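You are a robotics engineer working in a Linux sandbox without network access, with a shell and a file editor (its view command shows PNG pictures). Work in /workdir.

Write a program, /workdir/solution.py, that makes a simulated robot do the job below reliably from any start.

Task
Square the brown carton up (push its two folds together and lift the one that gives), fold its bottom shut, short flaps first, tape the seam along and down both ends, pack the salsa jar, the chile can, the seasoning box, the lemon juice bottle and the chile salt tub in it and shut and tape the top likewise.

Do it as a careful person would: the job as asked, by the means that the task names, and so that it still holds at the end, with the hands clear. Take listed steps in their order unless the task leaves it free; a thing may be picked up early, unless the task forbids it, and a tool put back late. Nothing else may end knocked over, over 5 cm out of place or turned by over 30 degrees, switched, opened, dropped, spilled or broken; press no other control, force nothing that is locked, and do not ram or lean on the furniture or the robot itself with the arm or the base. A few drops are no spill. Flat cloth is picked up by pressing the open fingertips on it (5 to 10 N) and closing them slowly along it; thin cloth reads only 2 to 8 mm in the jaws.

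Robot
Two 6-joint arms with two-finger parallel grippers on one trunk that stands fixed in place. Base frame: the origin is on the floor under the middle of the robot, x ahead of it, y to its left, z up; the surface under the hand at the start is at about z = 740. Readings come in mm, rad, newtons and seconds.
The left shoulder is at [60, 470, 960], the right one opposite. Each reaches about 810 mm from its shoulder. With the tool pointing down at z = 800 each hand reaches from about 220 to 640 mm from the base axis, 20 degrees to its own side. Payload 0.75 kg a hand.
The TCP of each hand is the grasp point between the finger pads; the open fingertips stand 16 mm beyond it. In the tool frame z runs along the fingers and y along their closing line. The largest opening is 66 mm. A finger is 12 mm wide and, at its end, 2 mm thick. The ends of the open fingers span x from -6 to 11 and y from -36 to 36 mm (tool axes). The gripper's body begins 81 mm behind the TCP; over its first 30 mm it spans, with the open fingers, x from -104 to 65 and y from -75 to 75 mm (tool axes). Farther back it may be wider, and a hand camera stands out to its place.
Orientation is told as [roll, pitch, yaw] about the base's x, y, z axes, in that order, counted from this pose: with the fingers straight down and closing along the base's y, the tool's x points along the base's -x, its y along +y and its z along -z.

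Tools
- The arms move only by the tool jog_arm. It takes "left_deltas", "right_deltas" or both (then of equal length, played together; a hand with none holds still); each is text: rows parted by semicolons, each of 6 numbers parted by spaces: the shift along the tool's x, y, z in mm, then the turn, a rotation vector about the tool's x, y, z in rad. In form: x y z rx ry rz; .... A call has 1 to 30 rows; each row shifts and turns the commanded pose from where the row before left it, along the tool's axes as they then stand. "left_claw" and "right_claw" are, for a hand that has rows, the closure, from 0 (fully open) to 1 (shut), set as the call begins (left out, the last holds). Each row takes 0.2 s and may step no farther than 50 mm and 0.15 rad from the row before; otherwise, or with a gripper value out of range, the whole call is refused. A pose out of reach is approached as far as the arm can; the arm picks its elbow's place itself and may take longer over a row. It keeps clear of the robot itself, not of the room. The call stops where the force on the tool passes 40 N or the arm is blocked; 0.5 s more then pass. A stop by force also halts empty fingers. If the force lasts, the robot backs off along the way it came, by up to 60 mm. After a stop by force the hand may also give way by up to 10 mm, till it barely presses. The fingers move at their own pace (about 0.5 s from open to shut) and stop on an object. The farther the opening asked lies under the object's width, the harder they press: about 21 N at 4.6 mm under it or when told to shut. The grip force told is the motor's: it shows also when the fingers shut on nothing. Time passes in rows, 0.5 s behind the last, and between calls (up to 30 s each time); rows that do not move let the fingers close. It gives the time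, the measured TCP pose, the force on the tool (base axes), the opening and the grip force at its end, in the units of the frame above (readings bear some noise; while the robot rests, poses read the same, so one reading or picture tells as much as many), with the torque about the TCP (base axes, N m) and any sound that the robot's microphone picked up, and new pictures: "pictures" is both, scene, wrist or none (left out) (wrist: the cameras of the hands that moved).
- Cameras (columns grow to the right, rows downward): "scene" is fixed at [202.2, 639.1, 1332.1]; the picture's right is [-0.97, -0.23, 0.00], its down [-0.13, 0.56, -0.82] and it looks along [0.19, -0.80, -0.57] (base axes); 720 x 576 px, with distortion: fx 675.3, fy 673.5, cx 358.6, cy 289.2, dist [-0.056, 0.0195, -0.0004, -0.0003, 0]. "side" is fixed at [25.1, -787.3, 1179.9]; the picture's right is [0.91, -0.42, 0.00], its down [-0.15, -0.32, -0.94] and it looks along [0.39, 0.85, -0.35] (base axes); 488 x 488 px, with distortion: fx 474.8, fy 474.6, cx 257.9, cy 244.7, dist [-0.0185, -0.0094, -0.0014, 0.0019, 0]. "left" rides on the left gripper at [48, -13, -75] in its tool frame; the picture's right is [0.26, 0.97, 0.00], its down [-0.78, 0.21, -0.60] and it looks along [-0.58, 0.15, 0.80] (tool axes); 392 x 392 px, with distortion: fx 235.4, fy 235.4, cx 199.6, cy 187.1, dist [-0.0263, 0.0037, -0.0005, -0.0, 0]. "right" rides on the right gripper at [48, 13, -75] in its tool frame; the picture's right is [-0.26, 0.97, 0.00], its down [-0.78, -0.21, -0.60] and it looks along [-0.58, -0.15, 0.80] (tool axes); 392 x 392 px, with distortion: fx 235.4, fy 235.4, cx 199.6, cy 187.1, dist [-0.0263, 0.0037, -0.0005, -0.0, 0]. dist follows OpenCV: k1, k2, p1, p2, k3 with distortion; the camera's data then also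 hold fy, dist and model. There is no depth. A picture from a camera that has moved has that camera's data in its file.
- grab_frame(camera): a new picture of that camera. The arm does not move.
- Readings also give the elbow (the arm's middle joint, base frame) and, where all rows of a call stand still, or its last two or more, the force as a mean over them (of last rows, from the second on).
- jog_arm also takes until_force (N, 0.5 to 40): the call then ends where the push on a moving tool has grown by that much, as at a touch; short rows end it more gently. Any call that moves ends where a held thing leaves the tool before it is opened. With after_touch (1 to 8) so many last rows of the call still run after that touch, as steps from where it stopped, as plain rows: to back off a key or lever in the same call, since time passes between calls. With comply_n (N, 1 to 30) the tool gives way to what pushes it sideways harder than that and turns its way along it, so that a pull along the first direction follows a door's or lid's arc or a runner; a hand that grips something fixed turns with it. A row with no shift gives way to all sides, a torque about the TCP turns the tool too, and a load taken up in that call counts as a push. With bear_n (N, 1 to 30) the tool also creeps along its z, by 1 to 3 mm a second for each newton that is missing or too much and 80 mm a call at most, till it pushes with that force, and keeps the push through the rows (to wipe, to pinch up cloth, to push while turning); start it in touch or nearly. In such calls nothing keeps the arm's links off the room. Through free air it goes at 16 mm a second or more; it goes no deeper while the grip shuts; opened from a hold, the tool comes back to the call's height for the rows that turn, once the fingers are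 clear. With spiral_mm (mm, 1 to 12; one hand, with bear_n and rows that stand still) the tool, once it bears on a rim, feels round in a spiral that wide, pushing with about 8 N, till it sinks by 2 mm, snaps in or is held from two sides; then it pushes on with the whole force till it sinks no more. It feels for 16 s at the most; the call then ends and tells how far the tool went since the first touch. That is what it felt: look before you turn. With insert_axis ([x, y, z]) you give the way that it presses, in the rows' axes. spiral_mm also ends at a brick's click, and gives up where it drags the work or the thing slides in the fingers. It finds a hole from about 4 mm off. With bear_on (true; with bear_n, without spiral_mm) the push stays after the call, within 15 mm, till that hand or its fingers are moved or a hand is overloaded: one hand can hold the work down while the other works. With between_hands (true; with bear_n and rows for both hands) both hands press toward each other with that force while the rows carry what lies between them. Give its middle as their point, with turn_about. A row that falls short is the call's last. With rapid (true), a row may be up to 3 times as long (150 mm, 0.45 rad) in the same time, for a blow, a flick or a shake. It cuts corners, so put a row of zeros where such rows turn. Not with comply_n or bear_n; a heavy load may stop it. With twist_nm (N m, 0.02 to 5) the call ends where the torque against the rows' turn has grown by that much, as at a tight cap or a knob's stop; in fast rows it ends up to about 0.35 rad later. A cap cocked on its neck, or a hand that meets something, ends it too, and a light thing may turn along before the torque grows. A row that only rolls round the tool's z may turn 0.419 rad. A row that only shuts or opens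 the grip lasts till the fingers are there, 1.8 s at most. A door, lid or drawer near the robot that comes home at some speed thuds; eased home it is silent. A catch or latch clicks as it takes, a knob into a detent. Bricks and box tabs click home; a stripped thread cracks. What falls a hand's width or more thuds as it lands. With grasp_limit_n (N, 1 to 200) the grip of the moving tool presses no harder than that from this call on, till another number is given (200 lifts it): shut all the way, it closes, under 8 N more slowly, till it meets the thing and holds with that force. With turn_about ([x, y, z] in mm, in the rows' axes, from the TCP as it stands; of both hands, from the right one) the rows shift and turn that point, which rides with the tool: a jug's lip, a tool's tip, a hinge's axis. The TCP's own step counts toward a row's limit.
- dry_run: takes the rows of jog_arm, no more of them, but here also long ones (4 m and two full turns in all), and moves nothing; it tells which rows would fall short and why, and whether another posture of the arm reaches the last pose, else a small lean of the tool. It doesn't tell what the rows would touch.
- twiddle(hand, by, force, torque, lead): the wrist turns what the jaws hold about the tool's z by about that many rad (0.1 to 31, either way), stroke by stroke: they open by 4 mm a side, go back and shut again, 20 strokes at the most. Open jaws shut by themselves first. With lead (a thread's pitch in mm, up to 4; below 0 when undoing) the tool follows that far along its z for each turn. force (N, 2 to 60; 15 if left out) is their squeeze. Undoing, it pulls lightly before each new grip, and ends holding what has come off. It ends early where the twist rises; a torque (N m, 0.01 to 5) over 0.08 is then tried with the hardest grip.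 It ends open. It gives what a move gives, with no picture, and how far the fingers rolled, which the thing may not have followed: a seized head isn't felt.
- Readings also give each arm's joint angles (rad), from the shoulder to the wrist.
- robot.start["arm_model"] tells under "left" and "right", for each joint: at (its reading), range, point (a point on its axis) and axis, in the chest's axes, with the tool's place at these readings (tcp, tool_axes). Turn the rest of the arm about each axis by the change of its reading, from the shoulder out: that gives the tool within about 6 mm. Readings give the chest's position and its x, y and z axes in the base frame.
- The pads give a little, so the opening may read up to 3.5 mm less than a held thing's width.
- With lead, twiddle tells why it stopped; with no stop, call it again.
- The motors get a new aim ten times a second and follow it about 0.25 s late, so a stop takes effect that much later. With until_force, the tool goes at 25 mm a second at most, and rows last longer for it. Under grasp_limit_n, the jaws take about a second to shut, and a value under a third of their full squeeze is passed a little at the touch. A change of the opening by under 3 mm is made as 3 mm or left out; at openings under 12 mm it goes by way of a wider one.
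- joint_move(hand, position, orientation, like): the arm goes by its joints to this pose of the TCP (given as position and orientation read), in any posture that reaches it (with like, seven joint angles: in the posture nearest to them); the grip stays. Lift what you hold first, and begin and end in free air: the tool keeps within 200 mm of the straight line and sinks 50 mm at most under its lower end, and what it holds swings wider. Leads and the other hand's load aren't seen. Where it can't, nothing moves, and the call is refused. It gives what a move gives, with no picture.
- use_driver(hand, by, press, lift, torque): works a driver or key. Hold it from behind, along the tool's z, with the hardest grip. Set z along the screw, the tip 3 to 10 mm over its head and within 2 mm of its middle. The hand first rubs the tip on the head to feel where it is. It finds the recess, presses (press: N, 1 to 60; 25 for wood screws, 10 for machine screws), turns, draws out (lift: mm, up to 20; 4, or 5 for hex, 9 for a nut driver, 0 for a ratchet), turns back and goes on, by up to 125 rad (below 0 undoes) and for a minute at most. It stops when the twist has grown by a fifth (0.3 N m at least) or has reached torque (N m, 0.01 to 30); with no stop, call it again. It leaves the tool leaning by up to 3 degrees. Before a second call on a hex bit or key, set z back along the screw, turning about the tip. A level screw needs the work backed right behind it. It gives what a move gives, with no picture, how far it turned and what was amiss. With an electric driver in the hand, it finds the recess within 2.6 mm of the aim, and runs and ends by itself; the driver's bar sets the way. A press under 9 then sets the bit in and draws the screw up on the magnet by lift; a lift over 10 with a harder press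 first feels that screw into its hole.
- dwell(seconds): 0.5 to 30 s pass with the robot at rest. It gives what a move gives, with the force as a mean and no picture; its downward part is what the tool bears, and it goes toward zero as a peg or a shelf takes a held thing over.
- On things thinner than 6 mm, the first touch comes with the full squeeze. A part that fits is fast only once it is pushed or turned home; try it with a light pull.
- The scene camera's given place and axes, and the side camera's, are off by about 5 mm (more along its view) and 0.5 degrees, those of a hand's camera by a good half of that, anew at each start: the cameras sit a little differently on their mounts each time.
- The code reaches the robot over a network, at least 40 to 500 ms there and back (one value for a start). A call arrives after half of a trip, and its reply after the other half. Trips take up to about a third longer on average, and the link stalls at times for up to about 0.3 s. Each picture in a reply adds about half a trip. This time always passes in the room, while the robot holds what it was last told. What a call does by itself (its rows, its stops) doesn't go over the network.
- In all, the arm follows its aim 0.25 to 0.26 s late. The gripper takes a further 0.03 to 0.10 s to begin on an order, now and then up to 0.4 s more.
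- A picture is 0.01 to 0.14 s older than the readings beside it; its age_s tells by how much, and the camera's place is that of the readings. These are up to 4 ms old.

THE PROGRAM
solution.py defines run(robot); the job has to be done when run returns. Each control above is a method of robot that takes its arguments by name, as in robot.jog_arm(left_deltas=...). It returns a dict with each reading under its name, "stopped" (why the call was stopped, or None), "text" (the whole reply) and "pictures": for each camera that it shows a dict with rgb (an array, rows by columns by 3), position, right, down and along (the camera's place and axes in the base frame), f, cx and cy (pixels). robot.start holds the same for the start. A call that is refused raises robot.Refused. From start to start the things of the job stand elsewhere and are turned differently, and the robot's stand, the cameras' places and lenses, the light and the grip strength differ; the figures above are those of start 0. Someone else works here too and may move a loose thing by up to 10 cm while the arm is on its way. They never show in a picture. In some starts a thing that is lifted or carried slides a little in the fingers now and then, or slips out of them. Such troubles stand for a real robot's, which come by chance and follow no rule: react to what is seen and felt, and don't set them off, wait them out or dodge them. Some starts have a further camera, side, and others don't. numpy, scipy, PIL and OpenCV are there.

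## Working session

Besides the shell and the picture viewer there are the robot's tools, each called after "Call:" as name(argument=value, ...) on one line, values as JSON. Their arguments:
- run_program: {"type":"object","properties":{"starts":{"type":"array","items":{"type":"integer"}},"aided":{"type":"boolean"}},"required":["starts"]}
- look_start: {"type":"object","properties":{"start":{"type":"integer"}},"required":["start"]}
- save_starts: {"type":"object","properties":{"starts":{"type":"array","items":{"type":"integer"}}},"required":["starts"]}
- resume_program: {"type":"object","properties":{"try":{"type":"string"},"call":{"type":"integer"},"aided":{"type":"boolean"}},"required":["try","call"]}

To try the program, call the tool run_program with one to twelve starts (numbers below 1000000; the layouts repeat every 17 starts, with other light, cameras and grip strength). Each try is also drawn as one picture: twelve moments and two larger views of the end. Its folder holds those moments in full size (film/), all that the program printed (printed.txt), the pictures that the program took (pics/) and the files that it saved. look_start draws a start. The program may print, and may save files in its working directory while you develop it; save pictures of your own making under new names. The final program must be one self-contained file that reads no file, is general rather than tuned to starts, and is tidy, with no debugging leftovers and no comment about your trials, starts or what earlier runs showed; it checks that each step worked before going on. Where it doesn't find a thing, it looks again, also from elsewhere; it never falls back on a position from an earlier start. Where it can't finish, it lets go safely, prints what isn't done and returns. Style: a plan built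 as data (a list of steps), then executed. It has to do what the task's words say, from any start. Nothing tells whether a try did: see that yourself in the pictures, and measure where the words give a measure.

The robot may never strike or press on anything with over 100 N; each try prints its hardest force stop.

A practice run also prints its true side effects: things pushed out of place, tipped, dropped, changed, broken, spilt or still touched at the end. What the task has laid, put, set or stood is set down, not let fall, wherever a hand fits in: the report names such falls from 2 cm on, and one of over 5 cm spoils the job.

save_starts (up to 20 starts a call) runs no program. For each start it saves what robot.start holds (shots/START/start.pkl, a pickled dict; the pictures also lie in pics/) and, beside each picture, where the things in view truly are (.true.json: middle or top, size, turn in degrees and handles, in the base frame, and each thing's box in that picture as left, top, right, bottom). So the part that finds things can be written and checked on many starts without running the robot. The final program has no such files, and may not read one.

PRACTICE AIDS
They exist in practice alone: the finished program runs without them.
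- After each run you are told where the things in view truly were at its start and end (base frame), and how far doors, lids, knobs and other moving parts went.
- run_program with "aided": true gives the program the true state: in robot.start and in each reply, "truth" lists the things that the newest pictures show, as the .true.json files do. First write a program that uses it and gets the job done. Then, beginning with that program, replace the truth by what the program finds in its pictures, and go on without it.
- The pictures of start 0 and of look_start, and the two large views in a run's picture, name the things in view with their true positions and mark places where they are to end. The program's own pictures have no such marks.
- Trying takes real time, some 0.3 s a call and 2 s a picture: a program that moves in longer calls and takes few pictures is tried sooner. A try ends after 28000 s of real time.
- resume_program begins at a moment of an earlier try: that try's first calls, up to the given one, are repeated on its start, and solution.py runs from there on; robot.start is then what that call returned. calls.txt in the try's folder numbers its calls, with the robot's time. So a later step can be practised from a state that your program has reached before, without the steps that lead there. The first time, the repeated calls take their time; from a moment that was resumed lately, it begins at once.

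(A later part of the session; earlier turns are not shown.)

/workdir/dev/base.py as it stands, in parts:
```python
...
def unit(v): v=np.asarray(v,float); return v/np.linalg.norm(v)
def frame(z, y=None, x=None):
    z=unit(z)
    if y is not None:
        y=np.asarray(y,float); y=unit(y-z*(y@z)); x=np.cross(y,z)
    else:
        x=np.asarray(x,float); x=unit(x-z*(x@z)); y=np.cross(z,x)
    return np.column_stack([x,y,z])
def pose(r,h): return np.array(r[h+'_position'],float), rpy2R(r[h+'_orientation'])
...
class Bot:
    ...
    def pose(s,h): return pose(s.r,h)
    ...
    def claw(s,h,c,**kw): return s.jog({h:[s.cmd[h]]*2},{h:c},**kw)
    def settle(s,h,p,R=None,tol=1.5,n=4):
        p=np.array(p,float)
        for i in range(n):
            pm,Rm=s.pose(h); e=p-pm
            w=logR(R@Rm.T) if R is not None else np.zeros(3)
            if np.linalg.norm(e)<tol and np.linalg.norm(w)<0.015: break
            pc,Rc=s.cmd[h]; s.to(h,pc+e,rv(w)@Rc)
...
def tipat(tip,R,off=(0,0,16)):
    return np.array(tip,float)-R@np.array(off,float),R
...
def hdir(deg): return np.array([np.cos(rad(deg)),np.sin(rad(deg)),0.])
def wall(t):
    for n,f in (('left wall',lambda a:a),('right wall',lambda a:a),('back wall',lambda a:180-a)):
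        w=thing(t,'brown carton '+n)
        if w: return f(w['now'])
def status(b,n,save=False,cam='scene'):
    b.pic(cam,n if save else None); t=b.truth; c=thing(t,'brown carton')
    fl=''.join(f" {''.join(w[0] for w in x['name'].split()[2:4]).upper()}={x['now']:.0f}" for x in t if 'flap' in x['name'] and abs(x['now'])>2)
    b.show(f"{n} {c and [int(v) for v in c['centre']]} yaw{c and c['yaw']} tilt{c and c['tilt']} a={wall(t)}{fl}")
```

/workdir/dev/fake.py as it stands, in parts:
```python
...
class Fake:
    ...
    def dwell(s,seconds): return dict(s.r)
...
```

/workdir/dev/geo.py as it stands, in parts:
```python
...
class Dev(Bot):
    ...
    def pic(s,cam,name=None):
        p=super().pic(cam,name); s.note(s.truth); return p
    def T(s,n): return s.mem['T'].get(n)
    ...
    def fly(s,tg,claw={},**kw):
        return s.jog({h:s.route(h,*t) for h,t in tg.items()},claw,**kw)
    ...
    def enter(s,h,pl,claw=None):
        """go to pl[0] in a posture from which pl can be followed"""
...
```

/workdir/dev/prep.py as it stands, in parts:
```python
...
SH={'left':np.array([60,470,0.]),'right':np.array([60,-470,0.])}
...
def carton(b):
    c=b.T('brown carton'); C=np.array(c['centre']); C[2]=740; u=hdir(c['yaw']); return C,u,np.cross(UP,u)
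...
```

Call:
resume_program(try="048_start7", call=189, aided=true)

```text
start 7: the program ran to its end; ended at 452 s after 14 calls; force stops 0; side effects: kit carton right is still touched; kit carton left is still touched; kit salsa is still touched; kit chiles is still touched; kit mix is still touched; kit juice is still touched; picture: runs/049_start7/film.png
truly, at the start (base frame, mm): brown carton middle [315.0, 75.0, 742.0], turned -90.0 degrees; salsa jar middle [417.0, 287.0, 778.0], turned 28.0 degrees; brown carton inside top [268.0, 75.0, 813.0], turned -90.0 degrees; chile can middle [499.0, 32.0, 770.0], turned 83.0 degrees; seasoning box middle [526.0, 219.0, 779.0], turned 67.0 degrees; lemon juice bottle middle [474.0, -83.0, 782.0], turned -48.0 degrees; chile salt tub middle [490.0, -160.0, 781.0], turned -90.0 degrees; brown carton back wall middle [315.0, -65.0, 751.0], turned to 178.0 degrees (shut 90.0, open 0.0); brown carton back top flap middle [404.0, -65.0, 751.0], turned to 0.0 degrees (shut 90.0, open 0.0); brown carton back bottom flap middle [226.0, -65.0, 751.0], turned to 0.0 degrees (shut 90.0, open 0.0); red tape gun middle [356.0, -283.0, 769.0], turned 5.0 degrees; brown carton front top flap middle [404.0, 75.0, 742.0], turned to 0.0 degrees (shut 90.0, open 0.0); brown carton left wall middle [315.0, 110.0, 748.0], turned to 2.0 degrees (shut 90.0, open 0.0); brown carton left top flap middle [400.0, 110.0, 748.0], turned to 0.0 degrees (shut 90.0, open 0.0); brown carton front bottom flap middle [226.0, 75.0, 742.0], turned to 0.0 degrees (shut 90.0, open 0.0); brown carton left bottom flap middle [230.0, 110.0, 748.0], turned to 0.0 degrees (shut 90.0, open 0.0)
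truly, at the end (base frame, mm): brown carton middle [322.0, 86.0, 771.0], turned -75.0 degrees; salsa jar middle [61.0, 243.0, 871.0], turned -35.0 degrees; chile can middle [97.0, 63.0, 863.0], turned 43.0 degrees; seasoning box middle [22.0, 145.0, 872.0], turned 85.0 degrees; lemon juice bottle middle [75.0, -116.0, 875.0], turned -1.0 degrees; chile salt tub middle [67.0, -231.0, 874.0], turned -34.0 degrees; brown carton right wall middle [352.0, -28.0, 871.0], turned to 59.8 degrees (shut 90.0, open 0.0); brown carton right bottom flap middle [270.0, -50.0, 871.0], turned to -0.4 degrees (shut 90.0, open 0.0); brown carton left top flap middle [383.0, 191.0, 812.0], turned to 0.1 degrees (shut 90.0, open 0.0); brown carton left wall middle [300.0, 170.0, 812.0], turned to 59.8 degrees (shut 90.0, open 0.0); brown carton right top flap middle [434.0, -7.0, 871.0], turned to 0.1 degrees (shut 90.0, open 0.0); brown carton back wall middle [330.0, 55.0, 911.0], turned to 120.2 degrees (shut 90.0, open 0.0); brown carton back top flap middle [416.0, 78.0, 911.0], turned to 0.4 degrees (shut 90.0, open 0.0); brown carton back bottom flap middle [244.0, 33.0, 911.0], turned to 0.7 degrees (shut 90.0, open 0.0); brown carton front top flap middle [408.0, 109.0, 772.0], turned to 0.0 degrees (shut 90.0, open 0.0); brown carton left bottom flap middle [218.0, 148.0, 812.0], turned to 1.0 degrees (shut 90.0, open 0.0)
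truly, parts that move: brown carton back wall turns from 90 (shut) to 0 (open) degrees: 178 at the start, 83.7 to 178 on the way, 120.2 at the end; brown carton back top flap turns from 90 (shut) to 0 (open) degrees: 0 at the start, 0 to 0.4 on the way, 0.4 at the end; brown carton back bottom flap turns from 90 (shut) to 0 (open) degrees: 0 at the start, 0 to 0.7 on the way, 0.7 at the end; brown carton front top flap turns from 90 (shut) to 0 (open) degrees: 0 at the start, 0 to 0 on the way, 0 at the end; brown carton left wall turns from 90 (shut) to 0 (open) degrees: 2 at the start, 2 to 96.3 on the way, 59.8 at the end; brown carton left top flap turns from 90 (shut) to 0 (open) degrees: 0 at the start, 0 to 0.1 on the way, 0.1 at the end; brown carton front bottom flap turns from 90 (shut) to 0 (open) degrees: 0 at the start, 0 to 0.9 on the way, 0.9 at the end; brown carton left bottom flap turns from 90 (shut) to 0 (open) degrees: 0 at the start, 0 to 1 on the way, 1 at the end
slid [323, 74, 770] yaw-77.0 tilt15 a=60.9 t=437.3 | l p=[326. 177. 823.] d=[ 2. -3.  3.] F=[-5.  5.  6.] g=52.6 | r p=[339. -44. 819.] d=[-1.  8. 10.] F=[-4. -6.  3.] g=52.6
up0 [323, 75, 770] yaw-76.0 tilt16 a=60.2 t=439.7 | l p=[327. 176. 828.] d=[ 1. -2.  9.] F=[  4.   1. -10.] g=52.6 | r p=[337. -43. 820.] d=[ 0.  7. 18.] F=[  4.   2. -12.] g=52.6
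up1 [323, 76, 773] yaw-76.0 tilt17 a=59.7 t=441.9 | l p=[328. 175. 837.] d=[ 1. -2.  9.] F=[  4.  -0. -10.] g=52.6 | r p=[338. -42. 831.] d=[-1.  6. 18.] F=[  5.   4. -11.] g=52.6
up2 [324, 79, 772] yaw-76.0 tilt17 a=59.7 t=444.3 | l p=[328. 175. 848.] d=[ 1. -2.  9.] F=[  5.  -0. -10.] g=52.6 | r p=[338. -42. 843.] d=[-1.  6. 16.] F=[  6.   4. -11.] g=52.6
up3 [323, 81, 773] yaw-76.0 tilt17 a=59.6 t=446.6 | l p=[328. 175. 858.] d=[ 1. -2.  8.] F=[  5.  -2. -11.] g=52.6 | r p=[339. -42. 853.] d=[-1.  6. 16.] F=[  7.   4. -10.] g=52.6
up4 [323, 84, 772] yaw-75.0 tilt17 a=59.6 t=449.1 | l p=[327. 175. 869.] d=[ 2. -1.  7.] F=[  5.  -2. -10.] g=52.6 | r p=[339. -42. 863.] d=[-1.  5. 16.] F=[  6.   5. -10.] g=52.6
up5 [322, 86, 772] yaw-75.0 tilt17 a=59.8 t=451.2 | l p=[326. 175. 880.] d=[ 2. -1.  7.] F=[ 6. -2. -9.] g=52.6 | r p=[338. -42. 873.] d=[-1.  6. 16.] F=[  7.   5. -10.] g=52.6
```

```bash
cd /workdir; cat runs/047*/solution.py; cat runs/047*/printed.txt | cut -c1-200; cat runs/044*/solution.py; cat runs/044*/printed.txt | cut -c1-110; cat runs/043*/solution.py
```

```text
import sys; sys.path.insert(0,'/workdir/dev')
from prep import *
def run(robot):
    b=Dev(robot)
    st=lambda n,s=False: status(b,n,s)
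    st('s'); C,u,v=carton(b)
    oR=(0,-34,16)
    R=b.cmd['right'][1]
    CR=C+105*u
    def arc(a,r=120): return tipat(CR+4*UP+r*(u*np.cos(rad(a))+UP*np.sin(rad(a))),R,oR)
    for a in(125,110,90,70,55): b.to('right',*arc(a,134),step=10)
    b.by('right',50*u); b.by('right',100*UP); st('back',True)
    if wall(b.truth)<83: return
    C,u,v=carton(b)
    roll_over(b,C+72*UP,np.array([310,40,863.]),u,v,-35,90,st)
s [307, 141, 742] yaw-86.0 tilt0 a=135.0 t=203.8 | l p=[294. 389. 934.] d=[1. 4. 4.] F=[ 4. -1. -6.] g=65.7 | r p=[301. 146. 858.] d=[ -2.  -2. -11.] F=[ -8. -19.   6.] g=65.7
back [308, 141, 742] yaw-86.0 tilt0 a=57.5 t=216.4 | l p=[295. 389. 935.] d=[-0.  3.  3.] F=[ 3.  0. -4.] g=65.7 | r p=[324. -64. 972.] d=[-1. -2. 10.] F=[ 2.  1. -6.] g=65.7
import sys; sys.path.insert(0,'/workdir/dev')
from prep import *
def run(robot):
    b=Dev(robot)
    st=lambda n,s=False: status(b,n,s)
    st('s'); C,u,v=carton(b)
    oR=(0,-34,16)
    R=b.cmd['right'][1]
    CR=C+105*u
    def arc(a,r=120): return tipat(CR+4*UP+r*(u*np.cos(rad(a))+UP*np.sin(rad(a))),R,oR)
    for k in range(3):
        for a in(120,100,80,60): b.to('right',*arc(a,112),step=10)
        st('back')
        for a in(80,100,120,135): b.to('right',*arc(a,110),step=10)
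        st('over'); robot.dwell(seconds=30);
        if k==1: robot.dwell(seconds=30); robot.dwell(seconds=30)
    for a in(120,100,80,55): b.to('right',*arc(a,112),step=10)
    st('back',True)
s [307, 141, 742] yaw-86.0 tilt0 a=135.0 t=203.8 | l p=[294. 389. 934.] d=[1. 4. 4.] F=[ 4. -1. -6.] g=65.7 | 
back [312, 104, 742] yaw-86.0 tilt0 a=95.9 t=211.5 | l p=[294. 389. 935.] d=[0. 3. 3.] F=[ 4. -1. -5.] g=65.7 
over [316, 129, 742] yaw-86.0 tilt0 a=135.0 t=218.7 | l p=[295. 390. 935.] d=[-0.  3.  3.] F=[ 3. -0. -4.] g=6
back [312, 18, 742] yaw-86.0 tilt0 a=128.7 t=256.7 | l p=[295. 390. 936.] d=[-1.  3.  2.] F=[ 0. -1. -1.] g=65
over [311, 129, 742] yaw-87.0 tilt0 a=135.0 t=263.8 | l p=[295. 390. 936.] d=[-1.  3.  2.] F=[ 2. -0. -1.] g=6
back [304, 104, 742] yaw-87.0 tilt0 a=96.4 t=363.8 | l p=[296. 390. 936.] d=[-1.  3.  1.] F=[ 0. -0. -0.] g=65
over [307, 126, 742] yaw-87.0 tilt0 a=135.0 t=371.3 | l p=[296. 390. 936.] d=[-1.  3.  1.] F=[0. 0. 0.] g=65.7
back [301, 98, 742] yaw-89.0 tilt0 a=96.3 t=409.5 | l p=[296. 390. 936.] d=[-1.  3.  1.] F=[ 0. -0. -0.] g=65.
import sys; sys.path.insert(0,'/workdir/dev')
from prep import *
def run(robot):
    b=Dev(robot)
    st=lambda n,s=False: status(b,n,s)
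    st('s'); C,u,v=carton(b)
    oR=(0,-34,16)
    def RR(lean): return frame(-u*np.sin(rad(lean))-UP*np.cos(rad(lean)),x=-v)
    CR=C+105*u
    def tip(): p,R=b.pose('right'); d=p+R@oR-CR; print('   tip',np.array([d@u,d@v,d[2]]).round(1))
    def arc(a,r=120): return tipat(CR+4*UP+r*(u*np.cos(rad(a))+UP*np.sin(rad(a))),RR(25),oR)
    LF=C-105*u
    RL=frame(u*np.sin(rad(42))-UP*np.cos(rad(42)),x=-u)
    b.by('left',(0,0,90)); b.by('right',30*u)
    b.fly({'left':tipat(LF-18*u+100*UP,RL),'right':tipat(CR+165*u+40*UP,RR(25),oR)},{'left':0})
    b.go({'left':tipat(LF-18*u-4*UP,RL),'right':tipat(CR+160*u+10*UP,RR(25),oR)},step=15)
    CR=CR-12*u
    b.to('right',*tipat(CR+128*u+12*UP,RR(25),oR),step=5); st('c',True); tip()
    for k,a in enumerate([20,32,45,60,75,90,105]):
        b.to('right',*arc(a),step=8); st(f'd{k}',True); tip()
    b.by('left',-60*u+30*UP,step=15); b.by('left',-60*u+160*UP); st('e',True)
    for k,(a,r) in enumerate([(120,112),(135,104),(150,96),(165,90),(182,88),(150,85),(120,82),(95,82)]):
        b.to('right',*arc(a,r),step=8); st(f'f{k}',True); tip()
    b.by('right',50*u+20*UP,step=10); st('g',True)
```

```bash
cd /workdir; cat > solution.py <<'E'
import sys; sys.path.insert(0,'/workdir/dev')
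from prep import *
def run(robot):
    b=Dev(robot)
    st=lambda n,s=False: status(b,n,s)
    st('s'); C,u,v=carton(b)
    oR=(0,-34,16)
    R=b.cmd['right'][1]
    CR=C+105*u
    def arc(a,r=120): return tipat(CR+4*UP+r*(u*np.cos(rad(a))+UP*np.sin(rad(a))),R,oR)
    for k in range(4): robot.dwell(seconds=30)
    for a in(125,110,90,70,55): b.to('right',*arc(a,134),step=10)
    b.by('right',50*u); b.by('right',100*UP); st('back',True)
    for k in range(3): robot.dwell(seconds=20); st('later')
E
```

```text
(no output)
```

Call:
resume_program(try="043_start7", call=134, aided=true)

```text
start 7: the program ran to its end; ended at 405 s after 19 calls; force stops 0; side effects: kit salsa is still touched; kit chiles is still touched; kit mix is still touched; kit juice is still touched; kit salt is still touched; picture: runs/050_start7/film.png
truly, at the start (base frame, mm): brown carton middle [315.0, 75.0, 742.0], turned -90.0 degrees; salsa jar middle [417.0, 287.0, 778.0], turned 28.0 degrees; brown carton inside top [268.0, 75.0, 813.0], turned -90.0 degrees; chile can middle [499.0, 32.0, 770.0], turned 83.0 degrees; seasoning box middle [526.0, 219.0, 779.0], turned 67.0 degrees; lemon juice bottle middle [474.0, -83.0, 782.0], turned -48.0 degrees; chile salt tub middle [490.0, -160.0, 781.0], turned -90.0 degrees; brown carton back wall middle [315.0, -65.0, 751.0], turned to 178.0 degrees (shut 90.0, open 0.0); brown carton back top flap middle [404.0, -65.0, 751.0], turned to 0.0 degrees (shut 90.0, open 0.0); brown carton back bottom flap middle [226.0, -65.0, 751.0], turned to 0.0 degrees (shut 90.0, open 0.0); red tape gun middle [356.0, -283.0, 769.0], turned 5.0 degrees; brown carton front top flap middle [404.0, 75.0, 742.0], turned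 to 0.0 degrees (shut 90.0, open 0.0); brown carton left wall middle [315.0, 110.0, 748.0], turned to 2.0 degrees (shut 90.0, open 0.0); brown carton left top flap middle [400.0, 110.0, 748.0], turned to 0.0 degrees (shut 90.0, open 0.0); brown carton front bottom flap middle [226.0, 75.0, 742.0], turned to 0.0 degrees (shut 90.0, open 0.0); brown carton left bottom flap middle [230.0, 110.0, 748.0], turned to 0.0 degrees (shut 90.0, open 0.0)
truly, at the end (base frame, mm): brown carton middle [308.0, 138.0, 742.0], turned -87.0 degrees; salsa jar middle [61.0, 243.0, 871.0], turned -35.0 degrees; chile can middle [97.0, 63.0, 863.0], turned 43.0 degrees; seasoning box middle [22.0, 145.0, 872.0], turned 85.0 degrees; lemon juice bottle middle [75.0, -116.0, 875.0], turned -1.0 degrees; chile salt tub middle [67.0, -231.0, 874.0], turned -34.0 degrees; brown carton back wall middle [311.0, 79.0, 872.0], turned to 115.2 degrees (shut 90.0, open 0.0); brown carton right wall middle [316.0, 2.0, 806.0], turned to 64.8 degrees (shut 90.0, open 0.0); brown carton right top flap middle [400.0, 7.0, 806.0], turned to 0.1 degrees (shut 90.0, open 0.0); brown carton back top flap middle [400.0, 84.0, 872.0], turned to 0.4 degrees (shut 90.0, open 0.0); brown carton right bottom flap middle [231.0, -3.0, 806.0], turned to -0.4 degrees (shut 90.0, open 0.0); brown carton back bottom flap middle [223.0, 74.0, 872.0], turned to 0.8 degrees (shut 90.0, open 0.0); brown carton left wall middle [304.0, 215.0, 808.0], turned to 64.8 degrees (shut 90.0, open 0.0); brown carton left top flap middle [389.0, 220.0, 808.0], turned to 0.0 degrees (shut 90.0, open 0.0); brown carton left bottom flap middle [219.0, 210.0, 808.0], turned to 1.3 degrees (shut 90.0, open 0.0); red tape gun middle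 [356.0, -283.0, 769.0], turned 5.0 degrees
truly, parts that move: brown carton back wall turns from 90 (shut) to 0 (open) degrees: 178 at the start, 45 to 178 on the way, 115.2 at the end; brown carton back top flap turns from 90 (shut) to 0 (open) degrees: 0 at the start, 0 to 0.4 on the way, 0.4 at the end; brown carton back bottom flap turns from 90 (shut) to 0 (open) degrees: 0 at the start, 0 to 0.8 on the way, 0.8 at the end; brown carton front top flap turns from 90 (shut) to 0 (open) degrees: 0 at the start, 0 to 0 on the way, 0 at the end; brown carton left wall turns from 90 (shut) to 0 (open) degrees: 2 at the start, 2 to 135 on the way, 64.8 at the end; brown carton left top flap turns from 90 (shut) to 0 (open) degrees: 0 at the start, 0 to 0 on the way, 0 at the end; brown carton front bottom flap turns from 90 (shut) to 0 (open) degrees: 0 at the start, 0 to 1 on the way, 1 at the end; brown carton left bottom flap turns from 90 (shut) to 0 (open) degrees: 0 at the start, 0 to 1.3 on the way, 1.3 at the end
s [307, 141, 742] yaw-86.0 tilt0 a=135.0 t=203.8 | l p=[294. 389. 934.] d=[1. 4. 4.] F=[ 4. -1. -6.] g=65.7 | r p=[301. 146. 858.] d=[ -2.  -2. -11.] F=[ -8. -19.   6.] g=65.7
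back [308, 138, 742] yaw-87.0 tilt0 a=64.8 t=339.7 | l p=[296. 390. 936.] d=[-1.  3.  2.] F=[-0.  0. -0.] g=65.7 | r p=[324. -64. 972.] d=[-1. -2. 11.] F=[ 1.  1. -7.] g=65.7
later [308, 138, 742] yaw-87.0 tilt0 a=64.8 t=339.7 | l p=[296. 390. 936.] d=[-1.  3.  2.] F=[-0.  0. -0.] g=65.7 | r p=[324. -64. 972.] d=[-1. -2. 11.] F=[ 1.  1. -7.] g=65.7
later [308, 138, 742] yaw-87.0 tilt0 a=64.8 t=339.7 | l p=[296. 390. 936.] d=[-1.  3.  2.] F=[-0.  0. -0.] g=65.7 | r p=[324. -64. 972.] d=[-1. -2. 11.] F=[ 1.  1. -7.] g=65.7
later [308, 138, 742] yaw-87.0 tilt0 a=64.8 t=339.7 | l p=[296. 390. 936.] d=[-1.  3.  2.] F=[-0.  0. -0.] g=65.7 | r p=[324. -64. 972.] d=[-1. -2. 11.] F=[ 1.  1. -7.] g=65.7
```

```bash
cd /workdir; cat > solution.py <<'E'
import sys; sys.path.insert(0,'/workdir/dev')
from prep import *
def run(robot):
    b=Dev(robot)
    st=lambda n,s=False: status(b,n,s)
    st('s'); C,u,v=carton(b)
    oR=(0,-34,16)
    R=b.cmd['right'][1]
    def arc(a,r=120): return tipat(C+105*u+4*UP+r*(u*np.cos(rad(a))+UP*np.sin(rad(a))),R,oR)
    for k in range(4):
        for a in(125,110,90,70,55): 
            b.to('right',*arc(a,128),step=10)
            if k==0: st(f'r{a}')
        st('back'); C,u,v=carton(b)
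        if k==3: break
        for a in(70,90,110,125,138): b.to('right',*arc(a,122),step=10)
        st('over'); C,u,v=carton(b)
E
```

```text
(no output)
```

Call:
resume_program(try="043_start7", call=134, aided=true)

```text
start 7: the program ran to its end; ended at 271 s after 48 calls; force stops 0; side effects: kit carton back is still touched; kit salsa is still touched; kit chiles is still touched; kit mix is still touched; kit juice is still touched; kit salt is still touched; picture: runs/051_start7/film.png
truly, at the start (base frame, mm): brown carton middle [315.0, 75.0, 742.0], turned -90.0 degrees; salsa jar middle [417.0, 287.0, 778.0], turned 28.0 degrees; brown carton inside top [268.0, 75.0, 813.0], turned -90.0 degrees; chile can middle [499.0, 32.0, 770.0], turned 83.0 degrees; seasoning box middle [526.0, 219.0, 779.0], turned 67.0 degrees; lemon juice bottle middle [474.0, -83.0, 782.0], turned -48.0 degrees; chile salt tub middle [490.0, -160.0, 781.0], turned -90.0 degrees; brown carton back wall middle [315.0, -65.0, 751.0], turned to 178.0 degrees (shut 90.0, open 0.0); brown carton back top flap middle [404.0, -65.0, 751.0], turned to 0.0 degrees (shut 90.0, open 0.0); brown carton back bottom flap middle [226.0, -65.0, 751.0], turned to 0.0 degrees (shut 90.0, open 0.0); red tape gun middle [356.0, -283.0, 769.0], turned 5.0 degrees; brown carton front top flap middle [404.0, 75.0, 742.0], turned to 0.0 degrees (shut 90.0, open 0.0); brown carton left wall middle [315.0, 110.0, 748.0], turned to 2.0 degrees (shut 90.0, open 0.0); brown carton left top flap middle [400.0, 110.0, 748.0], turned to 0.0 degrees (shut 90.0, open 0.0); brown carton front bottom flap middle [226.0, 75.0, 742.0], turned to 0.0 degrees (shut 90.0, open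 0.0); brown carton left bottom flap middle [230.0, 110.0, 748.0], turned to 0.0 degrees (shut 90.0, open 0.0)
truly, at the end (base frame, mm): brown carton middle [305.0, 126.0, 742.0], turned -87.0 degrees; salsa jar middle [60.0, 243.0, 871.0], turned -35.0 degrees; chile can middle [97.0, 63.0, 863.0], turned 43.0 degrees; seasoning box middle [22.0, 145.0, 872.0], turned 85.0 degrees; lemon juice bottle middle [75.0, -116.0, 875.0], turned -1.0 degrees; chile salt tub middle [67.0, -231.0, 874.0], turned -34.0 degrees; brown carton right wall middle [313.0, -2.0, 810.0], turned to 72.2 degrees (shut 90.0, open 0.0); brown carton back wall middle [308.0, 84.0, 879.0], turned to 107.8 degrees (shut 90.0, open 0.0); brown carton right top flap middle [397.0, 3.0, 810.0], turned to 0.1 degrees (shut 90.0, open 0.0); brown carton right bottom flap middle [228.0, -7.0, 810.0], turned to -0.4 degrees (shut 90.0, open 0.0); brown carton back top flap middle [396.0, 89.0, 879.0], turned to 0.4 degrees (shut 90.0, open 0.0); brown carton back bottom flap middle [219.0, 79.0, 878.0], turned to 0.8 degrees (shut 90.0, open 0.0); brown carton front top flap middle [394.0, 131.0, 742.0], turned to 0.0 degrees (shut 90.0, open 0.0); brown carton left wall middle [300.0, 211.0, 811.0], turned to 72.2 degrees (shut 90.0, open 0.0); brown carton front bottom flap middle [217.0, 121.0, 742.0], turned to 1.0 degrees (shut 90.0, open 0.0); brown carton left top flap middle [385.0, 216.0, 811.0], turned to 0.0 degrees (shut 90.0, open 0.0)
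truly, parts that move: brown carton back wall turns from 90 (shut) to 0 (open) degrees: 178 at the start, 45 to 178 on the way, 107.8 at the end; brown carton back top flap turns from 90 (shut) to 0 (open) degrees: 0 at the start, 0 to 0.4 on the way, 0.4 at the end; brown carton back bottom flap turns from 90 (shut) to 0 (open) degrees: 0 at the start, 0 to 0.8 on the way, 0.8 at the end; brown carton front top flap turns from 90 (shut) to 0 (open) degrees: 0 at the start, 0 to 0 on the way, 0 at the end; brown carton left wall turns from 90 (shut) to 0 (open) degrees: 2 at the start, 2 to 135 on the way, 72.2 at the end; brown carton left top flap turns from 90 (shut) to 0 (open) degrees: 0 at the start, 0 to 0 on the way, 0 at the end; brown carton front bottom flap turns from 90 (shut) to 0 (open) degrees: 0 at the start, 0 to 1 on the way, 1 at the end; brown carton left bottom flap turns from 90 (shut) to 0 (open) degrees: 0 at the start, 0 to 1.4 on the way, 1.4 at the end
s [307, 141, 742] yaw-86.0 tilt0 a=135.0 t=203.8 | l p=[294. 389. 934.] d=[1. 4. 4.] F=[ 4. -1. -6.] g=65.7 | r p=[301. 146. 858.] d=[ -2.  -2. -11.] F=[ -8. -19.   6.] g=65.7
r125 [308, 133, 742] yaw-86.0 tilt0 a=133.7 t=206.1 | l p=[294. 389. 934.] d=[0. 4. 4.] F=[ 3.  0. -5.] g=65.7 | r p=[304. 135. 861.] d=[ 5. -2. 17.] F=[ 5. 12. -4.] g=65.8
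r110 [308, 133, 742] yaw-86.0 tilt0 a=119.1 t=208.4 | l p=[294. 389. 934.] d=[0. 4. 3.] F=[ 3.  0. -6.] g=65.7 | r p=[307. 106. 882.] d=[ 4. -2. 11.] F=[10. 21. -1.] g=65.8
r90 [308, 133, 742] yaw-86.0 tilt0 a=101.2 t=210.8 | l p=[294. 389. 935.] d=[0. 4. 3.] F=[ 3. -0. -5.] g=65.7 | r p=[311.  64. 896.] d=[ 3. -4.  5.] F=[ 8. 16.  2.] g=65.9
r70 [308, 133, 742] yaw-86.0 tilt0 a=83.7 t=213.2 | l p=[295. 389. 935.] d=[-0.  3.  3.] F=[ 4. -0. -5.] g=65.7 | r p=[315.  21. 897.] d=[ 2. -4. -4.] F=[ 5. 10.  5.] g=65.9
r55 [308, 133, 742] yaw-86.0 tilt0 a=73.0 t=215.5 | l p=[295. 389. 935.] d=[-0.  3.  3.] F=[ 3. -0. -4.] g=65.7 | r p=[319.  -6. 890.] d=[  0.  -7. -12.] F=[ 2.  4. 12.] g=65.9
back [308, 133, 742] yaw-86.0 tilt0 a=72.9 t=215.5 | l p=[295. 389. 935.] d=[-0.  3.  3.] F=[ 3. -0. -4.] g=65.7 | r p=[319.  -6. 890.] d=[  0.  -7. -12.] F=[ 2.  4. 12.] g=65.9
over [311, 141, 742] yaw-86.0 tilt0 a=134.1 t=225.0 | l p=[295. 390. 935.] d=[-0.  3.  2.] F=[ 2.  0. -1.] g=65.7 | r p=[308. 145. 860.] d=[ 0. -2. -5.] F=[-10. -19.   2.] g=65.9
back [311, 134, 742] yaw-86.0 tilt0 a=71.5 t=234.0 | l p=[295. 390. 936.] d=[-0.  3.  2.] F=[ 2.  1. -1.] g=65.7 | r p=[324.  -7. 889.] d=[ -1.  -6. -11.] F=[ 2.  3. 11.] g=65.9
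over [312, 137, 742] yaw-85.0 tilt0 a=135.0 t=243.1 | l p=[295. 390. 936.] d=[-1.  3.  2.] F=[ 1.  0. -0.] g=65.7 | r p=[316. 145. 859.] d=[-4. -1. -4.] F=[-10. -22.   4.] g=65.8
back [309, 131, 742] yaw-86.0 tilt0 a=71.7 t=252.1 | l p=[296. 390. 936.] d=[-1.  3.  2.] F=[ 1.  1. -1.] g=65.7 | r p=[328. -10. 889.] d=[ -1.  -7. -12.] F=[ 2.  4. 12.] g=65.9
over [309, 134, 742] yaw-86.0 tilt0 a=135.0 t=261.2 | l p=[296. 390. 936.] d=[-1.  3.  2.] F=[0. 0. 0.] g=65.7 | r p=[314. 140. 858.] d=[-4.  0. -4.] F=[ -9. -21.   2.] g=65.8
back [305, 126, 742] yaw-87.0 tilt0 a=72.3 t=270.5 | l p=[296. 390. 936.] d=[-1.  3.  2.] F=[ 0.  0. -0.] g=65.7 | r p=[323. -13. 890.] d=[ -2.  -7. -12.] F=[ 4.  3. 11.] g=65.9
```

```bash
cd /workdir; cat > solution.py <<'E'
import sys; sys.path.insert(0,'/workdir/dev')
from prep import *
def run(robot):
    b=Dev(robot)
    def st(n,s=False): b.pic('scene',n if s else None); print(n,wall(b.truth),b.r['time_s'],b.pose('right')[0].round(0))
    st('s'); C,u,v=carton(b)
    oR=(0,-34,16)
    R=b.cmd['right'][1]
    def arc(a,r=120): return tipat(C+105*u+4*UP+r*(u*np.cos(rad(a))+UP*np.sin(rad(a))),R,oR)
    for k in range(3):
        for a in(125,110,90): b.to('right',*arc(a,128),step=10)
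        st('at90')
        for j in range(4): b.by('right',25*u+2*UP,step=5); st('out',j==3)
        C,u,v=carton(b)
        if k==2: break
        b.to('right',*arc(60,140),step=10)
        for a in(75,90,110,125,138): b.to('right',*arc(a,122),step=10)
        st('over'); C,u,v=carton(b)
        if k==1: robot.dwell(seconds=30)
E
```

```text
(no output)
```

Call:
resume_program(try="043_start7", call=134, aided=true)

```text
start 7: the program ran to its end; ended at 306 s after 52 calls; force stops 0; side effects: kit salsa is still touched; kit chiles is still touched; kit mix is still touched; kit juice is still touched; kit salt is still touched; picture: runs/052_start7/film.png
truly, at the start (base frame, mm): brown carton middle [315.0, 75.0, 742.0], turned -90.0 degrees; salsa jar middle [417.0, 287.0, 778.0], turned 28.0 degrees; brown carton inside top [268.0, 75.0, 813.0], turned -90.0 degrees; chile can middle [499.0, 32.0, 770.0], turned 83.0 degrees; seasoning box middle [526.0, 219.0, 779.0], turned 67.0 degrees; lemon juice bottle middle [474.0, -83.0, 782.0], turned -48.0 degrees; chile salt tub middle [490.0, -160.0, 781.0], turned -90.0 degrees; brown carton back wall middle [315.0, -65.0, 751.0], turned to 178.0 degrees (shut 90.0, open 0.0); brown carton back top flap middle [404.0, -65.0, 751.0], turned to 0.0 degrees (shut 90.0, open 0.0); brown carton back bottom flap middle [226.0, -65.0, 751.0], turned to 0.0 degrees (shut 90.0, open 0.0); red tape gun middle [356.0, -283.0, 769.0], turned 5.0 degrees; brown carton front top flap middle [404.0, 75.0, 742.0], turned to 0.0 degrees (shut 90.0, open 0.0); brown carton left wall middle [315.0, 110.0, 748.0], turned to 2.0 degrees (shut 90.0, open 0.0); brown carton left top flap middle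 [400.0, 110.0, 748.0], turned to 0.0 degrees (shut 90.0, open 0.0); brown carton front bottom flap middle [226.0, 75.0, 742.0], turned to 0.0 degrees (shut 90.0, open 0.0); brown carton left bottom flap middle [230.0, 110.0, 748.0], turned to 0.0 degrees (shut 90.0, open 0.0)
truly, at the end (base frame, mm): brown carton middle [302.0, 126.0, 742.0], turned -88.0 degrees; salsa jar middle [61.0, 243.0, 871.0], turned -35.0 degrees; chile can middle [97.0, 63.0, 863.0], turned 43.0 degrees; seasoning box middle [22.0, 145.0, 872.0], turned 85.0 degrees; lemon juice bottle middle [75.0, -116.0, 875.0], turned -1.0 degrees; chile salt tub middle [67.0, -231.0, 874.0], turned -34.0 degrees; brown carton right wall middle [307.0, 9.0, 813.0], turned to 81.8 degrees (shut 90.0, open 0.0); brown carton right top flap middle [391.0, 13.0, 813.0], turned to 0.1 degrees (shut 90.0, open 0.0); brown carton right bottom flap middle [222.0, 6.0, 812.0], turned to -0.4 degrees (shut 90.0, open 0.0); brown carton back wall middle [303.0, 106.0, 884.0], turned to 98.2 degrees (shut 90.0, open 0.0); brown carton back top flap middle [391.0, 110.0, 884.0], turned to 0.4 degrees (shut 90.0, open 0.0); brown carton back bottom flap middle [214.0, 103.0, 884.0], turned to 0.8 degrees (shut 90.0, open 0.0); brown carton left wall middle [298.0, 223.0, 813.0], turned to 81.8 degrees (shut 90.0, open 0.0); brown carton left top flap middle [383.0, 226.0, 813.0], turned to 0.0 degrees (shut 90.0, open 0.0); brown carton left bottom flap middle [213.0, 219.0, 813.0], turned to 1.1 degrees (shut 90.0, open 0.0); brown carton front top flap middle [391.0, 130.0, 742.0], turned to 0.0 degrees (shut 90.0, open 0.0)
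truly, parts that move: brown carton back wall turns from 90 (shut) to 0 (open) degrees: 178 at the start, 45 to 178 on the way, 98.2 at the end; brown carton back top flap turns from 90 (shut) to 0 (open) degrees: 0 at the start, 0 to 0.4 on the way, 0.4 at the end; brown carton back bottom flap turns from 90 (shut) to 0 (open) degrees: 0 at the start, 0 to 0.8 on the way, 0.8 at the end; brown carton front top flap turns from 90 (shut) to 0 (open) degrees: 0 at the start, 0 to 0 on the way, 0 at the end; brown carton left wall turns from 90 (shut) to 0 (open) degrees: 2 at the start, 2 to 135 on the way, 81.8 at the end; brown carton left top flap turns from 90 (shut) to 0 (open) degrees: 0 at the start, 0 to 0 on the way, 0 at the end; brown carton front bottom flap turns from 90 (shut) to 0 (open) degrees: 0 at the start, 0 to 1 on the way, 1 at the end; brown carton left bottom flap turns from 90 (shut) to 0 (open) degrees: 0 at the start, 0 to 1.4 on the way, 1.1 at the end
s 135.0 203.8 [301. 146. 858.]
at90 100.8 209.9 [310.  64. 896.]
out 90.4 212.6 [312.  39. 898.]
out 80.3 215.3 [316.  13. 897.]
out 79.4 218.0 [319. -13. 899.]
out 79.4 220.8 [319. -38. 902.]
over 134.6 231.6 [311. 143. 859.]
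at90 99.7 237.1 [313.  59. 896.]
out 89.5 239.8 [315.  33. 898.]
out 80.5 242.4 [318.   8. 896.]
out 80.4 245.1 [319. -16. 900.]
out 80.4 247.7 [321. -42. 903.]
over 135.0 258.4 [308. 138. 858.]
at90 98.5 294.9 [309.  51. 897.]
out 88.8 297.6 [310.  27. 898.]
out 81.8 300.2 [312.   1. 898.]
out 81.8 302.8 [313. -24. 901.]
out 81.8 305.5 [313. -48. 904.]
```

```bash
cd /workdir; cat >> dev/prep.py <<'E'
def stand_up(b,h,M2,u2,st,gam=25,p0=22,roll=1):
    C,u,v=carton(b); s=1 if h=='right' else -1
    bw=b.T('brown carton back wall'); P=np.array(bw['centre'])-93*v
    def R(phi,u):
        v=np.cross(UP,u); f=v*np.cos(rad(phi))-UP*np.sin(rad(phi)); n=UP*np.cos(rad(phi))+v*np.sin(rad(phi))
        return frame(f*np.cos(rad(gam))-s*u*np.sin(rad(gam)),y=roll*n)
    R0_=R(p0,u); v2=np.cross(UP,u2); P2=M2+93*UP+72*v2
    top=np.r_[P2[:2],1025]; A=P+90*v+90*UP; B=(A+top)/2; B[2]=1025
    path=[tipat(P-70*R0_[:,2]+40*UP,R0_),tipat(P-60*R0_[:,2],R0_),tipat(P,R0_),tipat(A,R0_),tipat(B,R(55,u2)),tipat(top,R(90,u2)),tipat(P2,R(90,u2))]
    b.enter(h,path,0); b.to(h,*path[1]); b.to(h,*path[2],step=15); b.settle(h,*path[2],tol=3,n=2); st('at',True)
    b.claw(h,1); st('pinched',True)
    for k in(3,4,5): b.to(h,*path[k],step=15,turn=0.08); st(f'p{k}',True)
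    b.to(h,*path[6],step=8); st('down',True)
E
cat > solution.py <<'E'
import sys; sys.path.insert(0,'/workdir/dev')
from prep import *
def run(robot):
    b=Dev(robot)
    st=lambda n,s=False: status(b,n,s)
    st('s')
    b.by('right',(0,-60,80))
    stand_up(b,'right',np.array([300,0,863.]),hdir(-90),st,roll=ROLL)
    b.claw('right',0.5); st('open',True); b.by('right',(0,-30,90)); st('up',True)
ROLL=1
E
python3 dev/fake.py 048 414.1; sed -i 's/^ROLL=1/ROLL=-1/' solution.py; echo; python3 dev/fake.py 048 414.1
```

```text
s   hop right [ 1.77  0.49  1.69 -1.44  1.13 -2.44] [ -8.53 -16.31]
at pinched p3   IK right 78 [ 1.21  0.35  1.35 -0.47  0.84 -3.05]
p4   IK right 161 [ 0.88  0.48  1.02  0.28  1.31 -3.05]
p5   IK right 175 [ 0.88  0.49  1.23  0.31  1.1  -3.05]
down   IK right 175 [ 0.88  0.49  1.23  0.31  1.1  -3.05]
open   IK right 173 [ 0.84  0.39  1.09  0.29  1.34 -3.05]
up 
s at pinched p3 p4 p5 down open up 
```

Call:
resume_program(try="048_start7", call=178, aided=true)

```text
start 7: the program crashed; ended at 426 s after 6 calls; force stops 1, the hardest at 46 N; side effects: kit salsa is still touched; kit chiles is still touched; kit mix is still touched; kit juice is still touched; kit salt is still touched; picture: runs/053_start7/film.png
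truly, at the start (base frame, mm): brown carton middle [315.0, 75.0, 742.0], turned -90.0 degrees; salsa jar middle [417.0, 287.0, 778.0], turned 28.0 degrees; brown carton inside top [268.0, 75.0, 813.0], turned -90.0 degrees; chile can middle [499.0, 32.0, 770.0], turned 83.0 degrees; seasoning box middle [526.0, 219.0, 779.0], turned 67.0 degrees; lemon juice bottle middle [474.0, -83.0, 782.0], turned -48.0 degrees; chile salt tub middle [490.0, -160.0, 781.0], turned -90.0 degrees; brown carton back wall middle [315.0, -65.0, 751.0], turned to 178.0 degrees (shut 90.0, open 0.0); brown carton back top flap middle [404.0, -65.0, 751.0], turned to 0.0 degrees (shut 90.0, open 0.0); brown carton back bottom flap middle [226.0, -65.0, 751.0], turned to 0.0 degrees (shut 90.0, open 0.0); red tape gun middle [356.0, -283.0, 769.0], turned 5.0 degrees; brown carton front top flap middle [404.0, 75.0, 742.0], turned to 0.0 degrees (shut 90.0, open 0.0); brown carton left wall middle [315.0, 110.0, 748.0], turned to 2.0 degrees (shut 90.0, open 0.0); brown carton left top flap middle [400.0, 110.0, 748.0], turned to 0.0 degrees (shut 90.0, open 0.0); brown carton front bottom flap middle [226.0, 75.0, 742.0], turned to 0.0 degrees (shut 90.0, open 0.0); brown carton left bottom flap middle [230.0, 110.0, 748.0], turned to 0.0 degrees (shut 90.0, open 0.0)
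truly, at the end (base frame, mm): brown carton middle [301.0, 98.0, 742.0], turned -88.0 degrees; salsa jar middle [61.0, 243.0, 871.0], turned -35.0 degrees; chile can middle [125.0, 105.0, 863.0], turned 44.0 degrees; seasoning box middle [22.0, 145.0, 872.0], turned 85.0 degrees; lemon juice bottle middle [75.0, -116.0, 875.0], turned -1.0 degrees; chile salt tub middle [67.0, -231.0, 874.0], turned -34.0 degrees; brown carton back bottom flap middle [212.0, 91.0, 885.0], turned to 0.7 degrees (shut 90.0, open 0.0); brown carton back wall middle [301.0, 93.0, 885.0], turned to 91.9 degrees (shut 90.0, open 0.0); brown carton left bottom flap middle [213.0, 199.0, 814.0], turned to 1.0 degrees (shut 90.0, open 0.0); brown carton right bottom flap middle [219.0, -14.0, 813.0], turned to -0.4 degrees (shut 90.0, open 0.0); brown carton front bottom flap middle [212.0, 95.0, 742.0], turned to 0.9 degrees (shut 90.0, open 0.0); brown carton left wall middle [298.0, 202.0, 814.0], turned to 88.1 degrees (shut 90.0, open 0.0); brown carton right wall middle [303.0, -12.0, 814.0], turned to 88.1 degrees (shut 90.0, open 0.0); brown carton back top flap middle [390.0, 95.0, 885.0], turned to 0.4 degrees (shut 90.0, open 0.0); brown carton left top flap middle [383.0, 204.0, 814.0], turned to 0.0 degrees (shut 90.0, open 0.0); brown carton right top flap middle [388.0, -9.0, 813.0], turned to 0.1 degrees (shut 90.0, open 0.0)
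truly, parts that move: brown carton back wall turns from 90 (shut) to 0 (open) degrees: 178 at the start, 83.7 to 178 on the way, 91.9 at the end; brown carton back top flap turns from 90 (shut) to 0 (open) degrees: 0 at the start, 0 to 0.4 on the way, 0.4 at the end; brown carton back bottom flap turns from 90 (shut) to 0 (open) degrees: 0 at the start, 0 to 0.7 on the way, 0.7 at the end; brown carton front top flap turns from 90 (shut) to 0 (open) degrees: 0 at the start, 0 to 0 on the way, 0 at the end; brown carton left wall turns from 90 (shut) to 0 (open) degrees: 2 at the start, 2 to 96.3 on the way, 88.1 at the end; brown carton left top flap turns from 90 (shut) to 0 (open) degrees: 0 at the start, 0 to 0 on the way, 0 at the end; brown carton front bottom flap turns from 90 (shut) to 0 (open) degrees: 0 at the start, 0 to 0.9 on the way, 0.9 at the end; brown carton left bottom flap turns from 90 (shut) to 0 (open) degrees: 0 at the start, 0 to 1 on the way, 1 at the end
s [301, 98, 742] yaw-88.0 tilt0 a=88.1 t=414.1 | l p=[295. 390. 936.] d=[-1.  3.  1.] F=[ 1. -1.  0.] g=65.7 | r p=[318. -85. 968.] d=[0. 1. 6.] F=[ 9. 11. -2.] g=65.7
  COLL right {('platform', 'finger'): -6, ('platform', 'rail'): -17}
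  STOP stopped in row 1 (right hand): the force on the tool passed its limit at 46 N (the readings are from after the stop); the commanded pose is now the measured one
Traceback (most recent call last):
  File "solution.py", line 8, in run
    stand_up(b,'right',np.array([300,0,863.]),hdir(-90),st,roll=ROLL)
    ~~~~~~~~^^^^^^^^^^^^^^^^^^^^^^^^^^^^^^^^^^^^^^^^^^^^^^^^^^^^^^^^^
  File "/workdir/dev/prep.py", line 60, in stand_up
    b.enter(h,path,0); b.to(h,*path[1]); b.to(h,*path[2],step=15); b.settle(h,*path[2],tol=3,n=2); st('at',True)
                                                                   ~~~~~~~~^^^^^^^^^^^^^^^^^^^^^^
  File "/workdir/dev/base.py", line 125, in settle
    pc,Rc=s.cmd[h]; s.to(h,pc+e,rv(w)@Rc)
                    ~~~~^^^^^^^^^^^^^^^^^
  File "/workdir/dev/base.py", line 115, in to
    return s.go({h:(p,R)},{h:claw} if claw is not None else {},**kw)
           ~~~~^^^^^^^^^^^^^^^^^^^^^^^^^^^^^^^^^^^^^^^^^^^^^^^^^^^^^
  File "/workdir/dev/base.py", line 113, in go
    return s.jog({h:s.line(s.cmd[h],tg[h],n=n) for h in tg},claw,**kw)
           ~~~~~^^^^^^^^^^^^^^^^^^^^^^^^^^^^^^^^^^^^^^^^^^^^^^^^^^^^^^
  File "/workdir/dev/geo.py", line 69, in jog
    return super().jog(paths,claw,**kw)
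           ~~~~~~~~~~~^^^^^^^^^^^^^^^^^
  File "/workdir/dev/base.py", line 101, in jog
    if 'until_force' not in kw and not s.mem.get('lax'): raise SystemError('stop')
                                                         ^^^^^^^^^^^^^^^^^^^^^^^^^
SystemError: stop
```

```bash
cd /workdir; cat > solution.py <<'E'
import sys; sys.path.insert(0,'/workdir/dev')
from prep import *
def run(robot):
    b=Dev(robot)
    st=lambda n,s=False: status(b,n,s)
    st('s')
    b.by('right',(0,-60,80))
    h='right'; c=np.array(b.T('chile can')['centre']); d=unit((c-SH[h])*[1,1,0]); R=frame(d*np.sin(rad(15))-UP*np.cos(rad(15)),x=-d)
    g=np.r_[c[:2],875]; b.fly({h:(g+120*UP,R)},{h:0}); b.to(h,g+45*UP); b.settle(h,g+45*UP,R,n=1); b.by(h,(0,0,-45),step=15); b.claw(h,1)
    b.by(h,(0,0,140)); b.by(h,(-110,-220,0)); b.by(h,(0,0,-146),step=12); b.claw(h,0); b.by(h,(0,0,140)); b.to(h,(300,-150,1040))
    stand_up(b,'right',np.array([300,0,863.]),hdir(-90),st,roll=-1,p0=25)
    b.claw('right',0.5); st('open',True); b.by('right',(0,-30,90)); st('up',True)
E
python3 dev/fake.py 048 414.1
```

```text
s at pinched p3 p4 p5 down open up 
```

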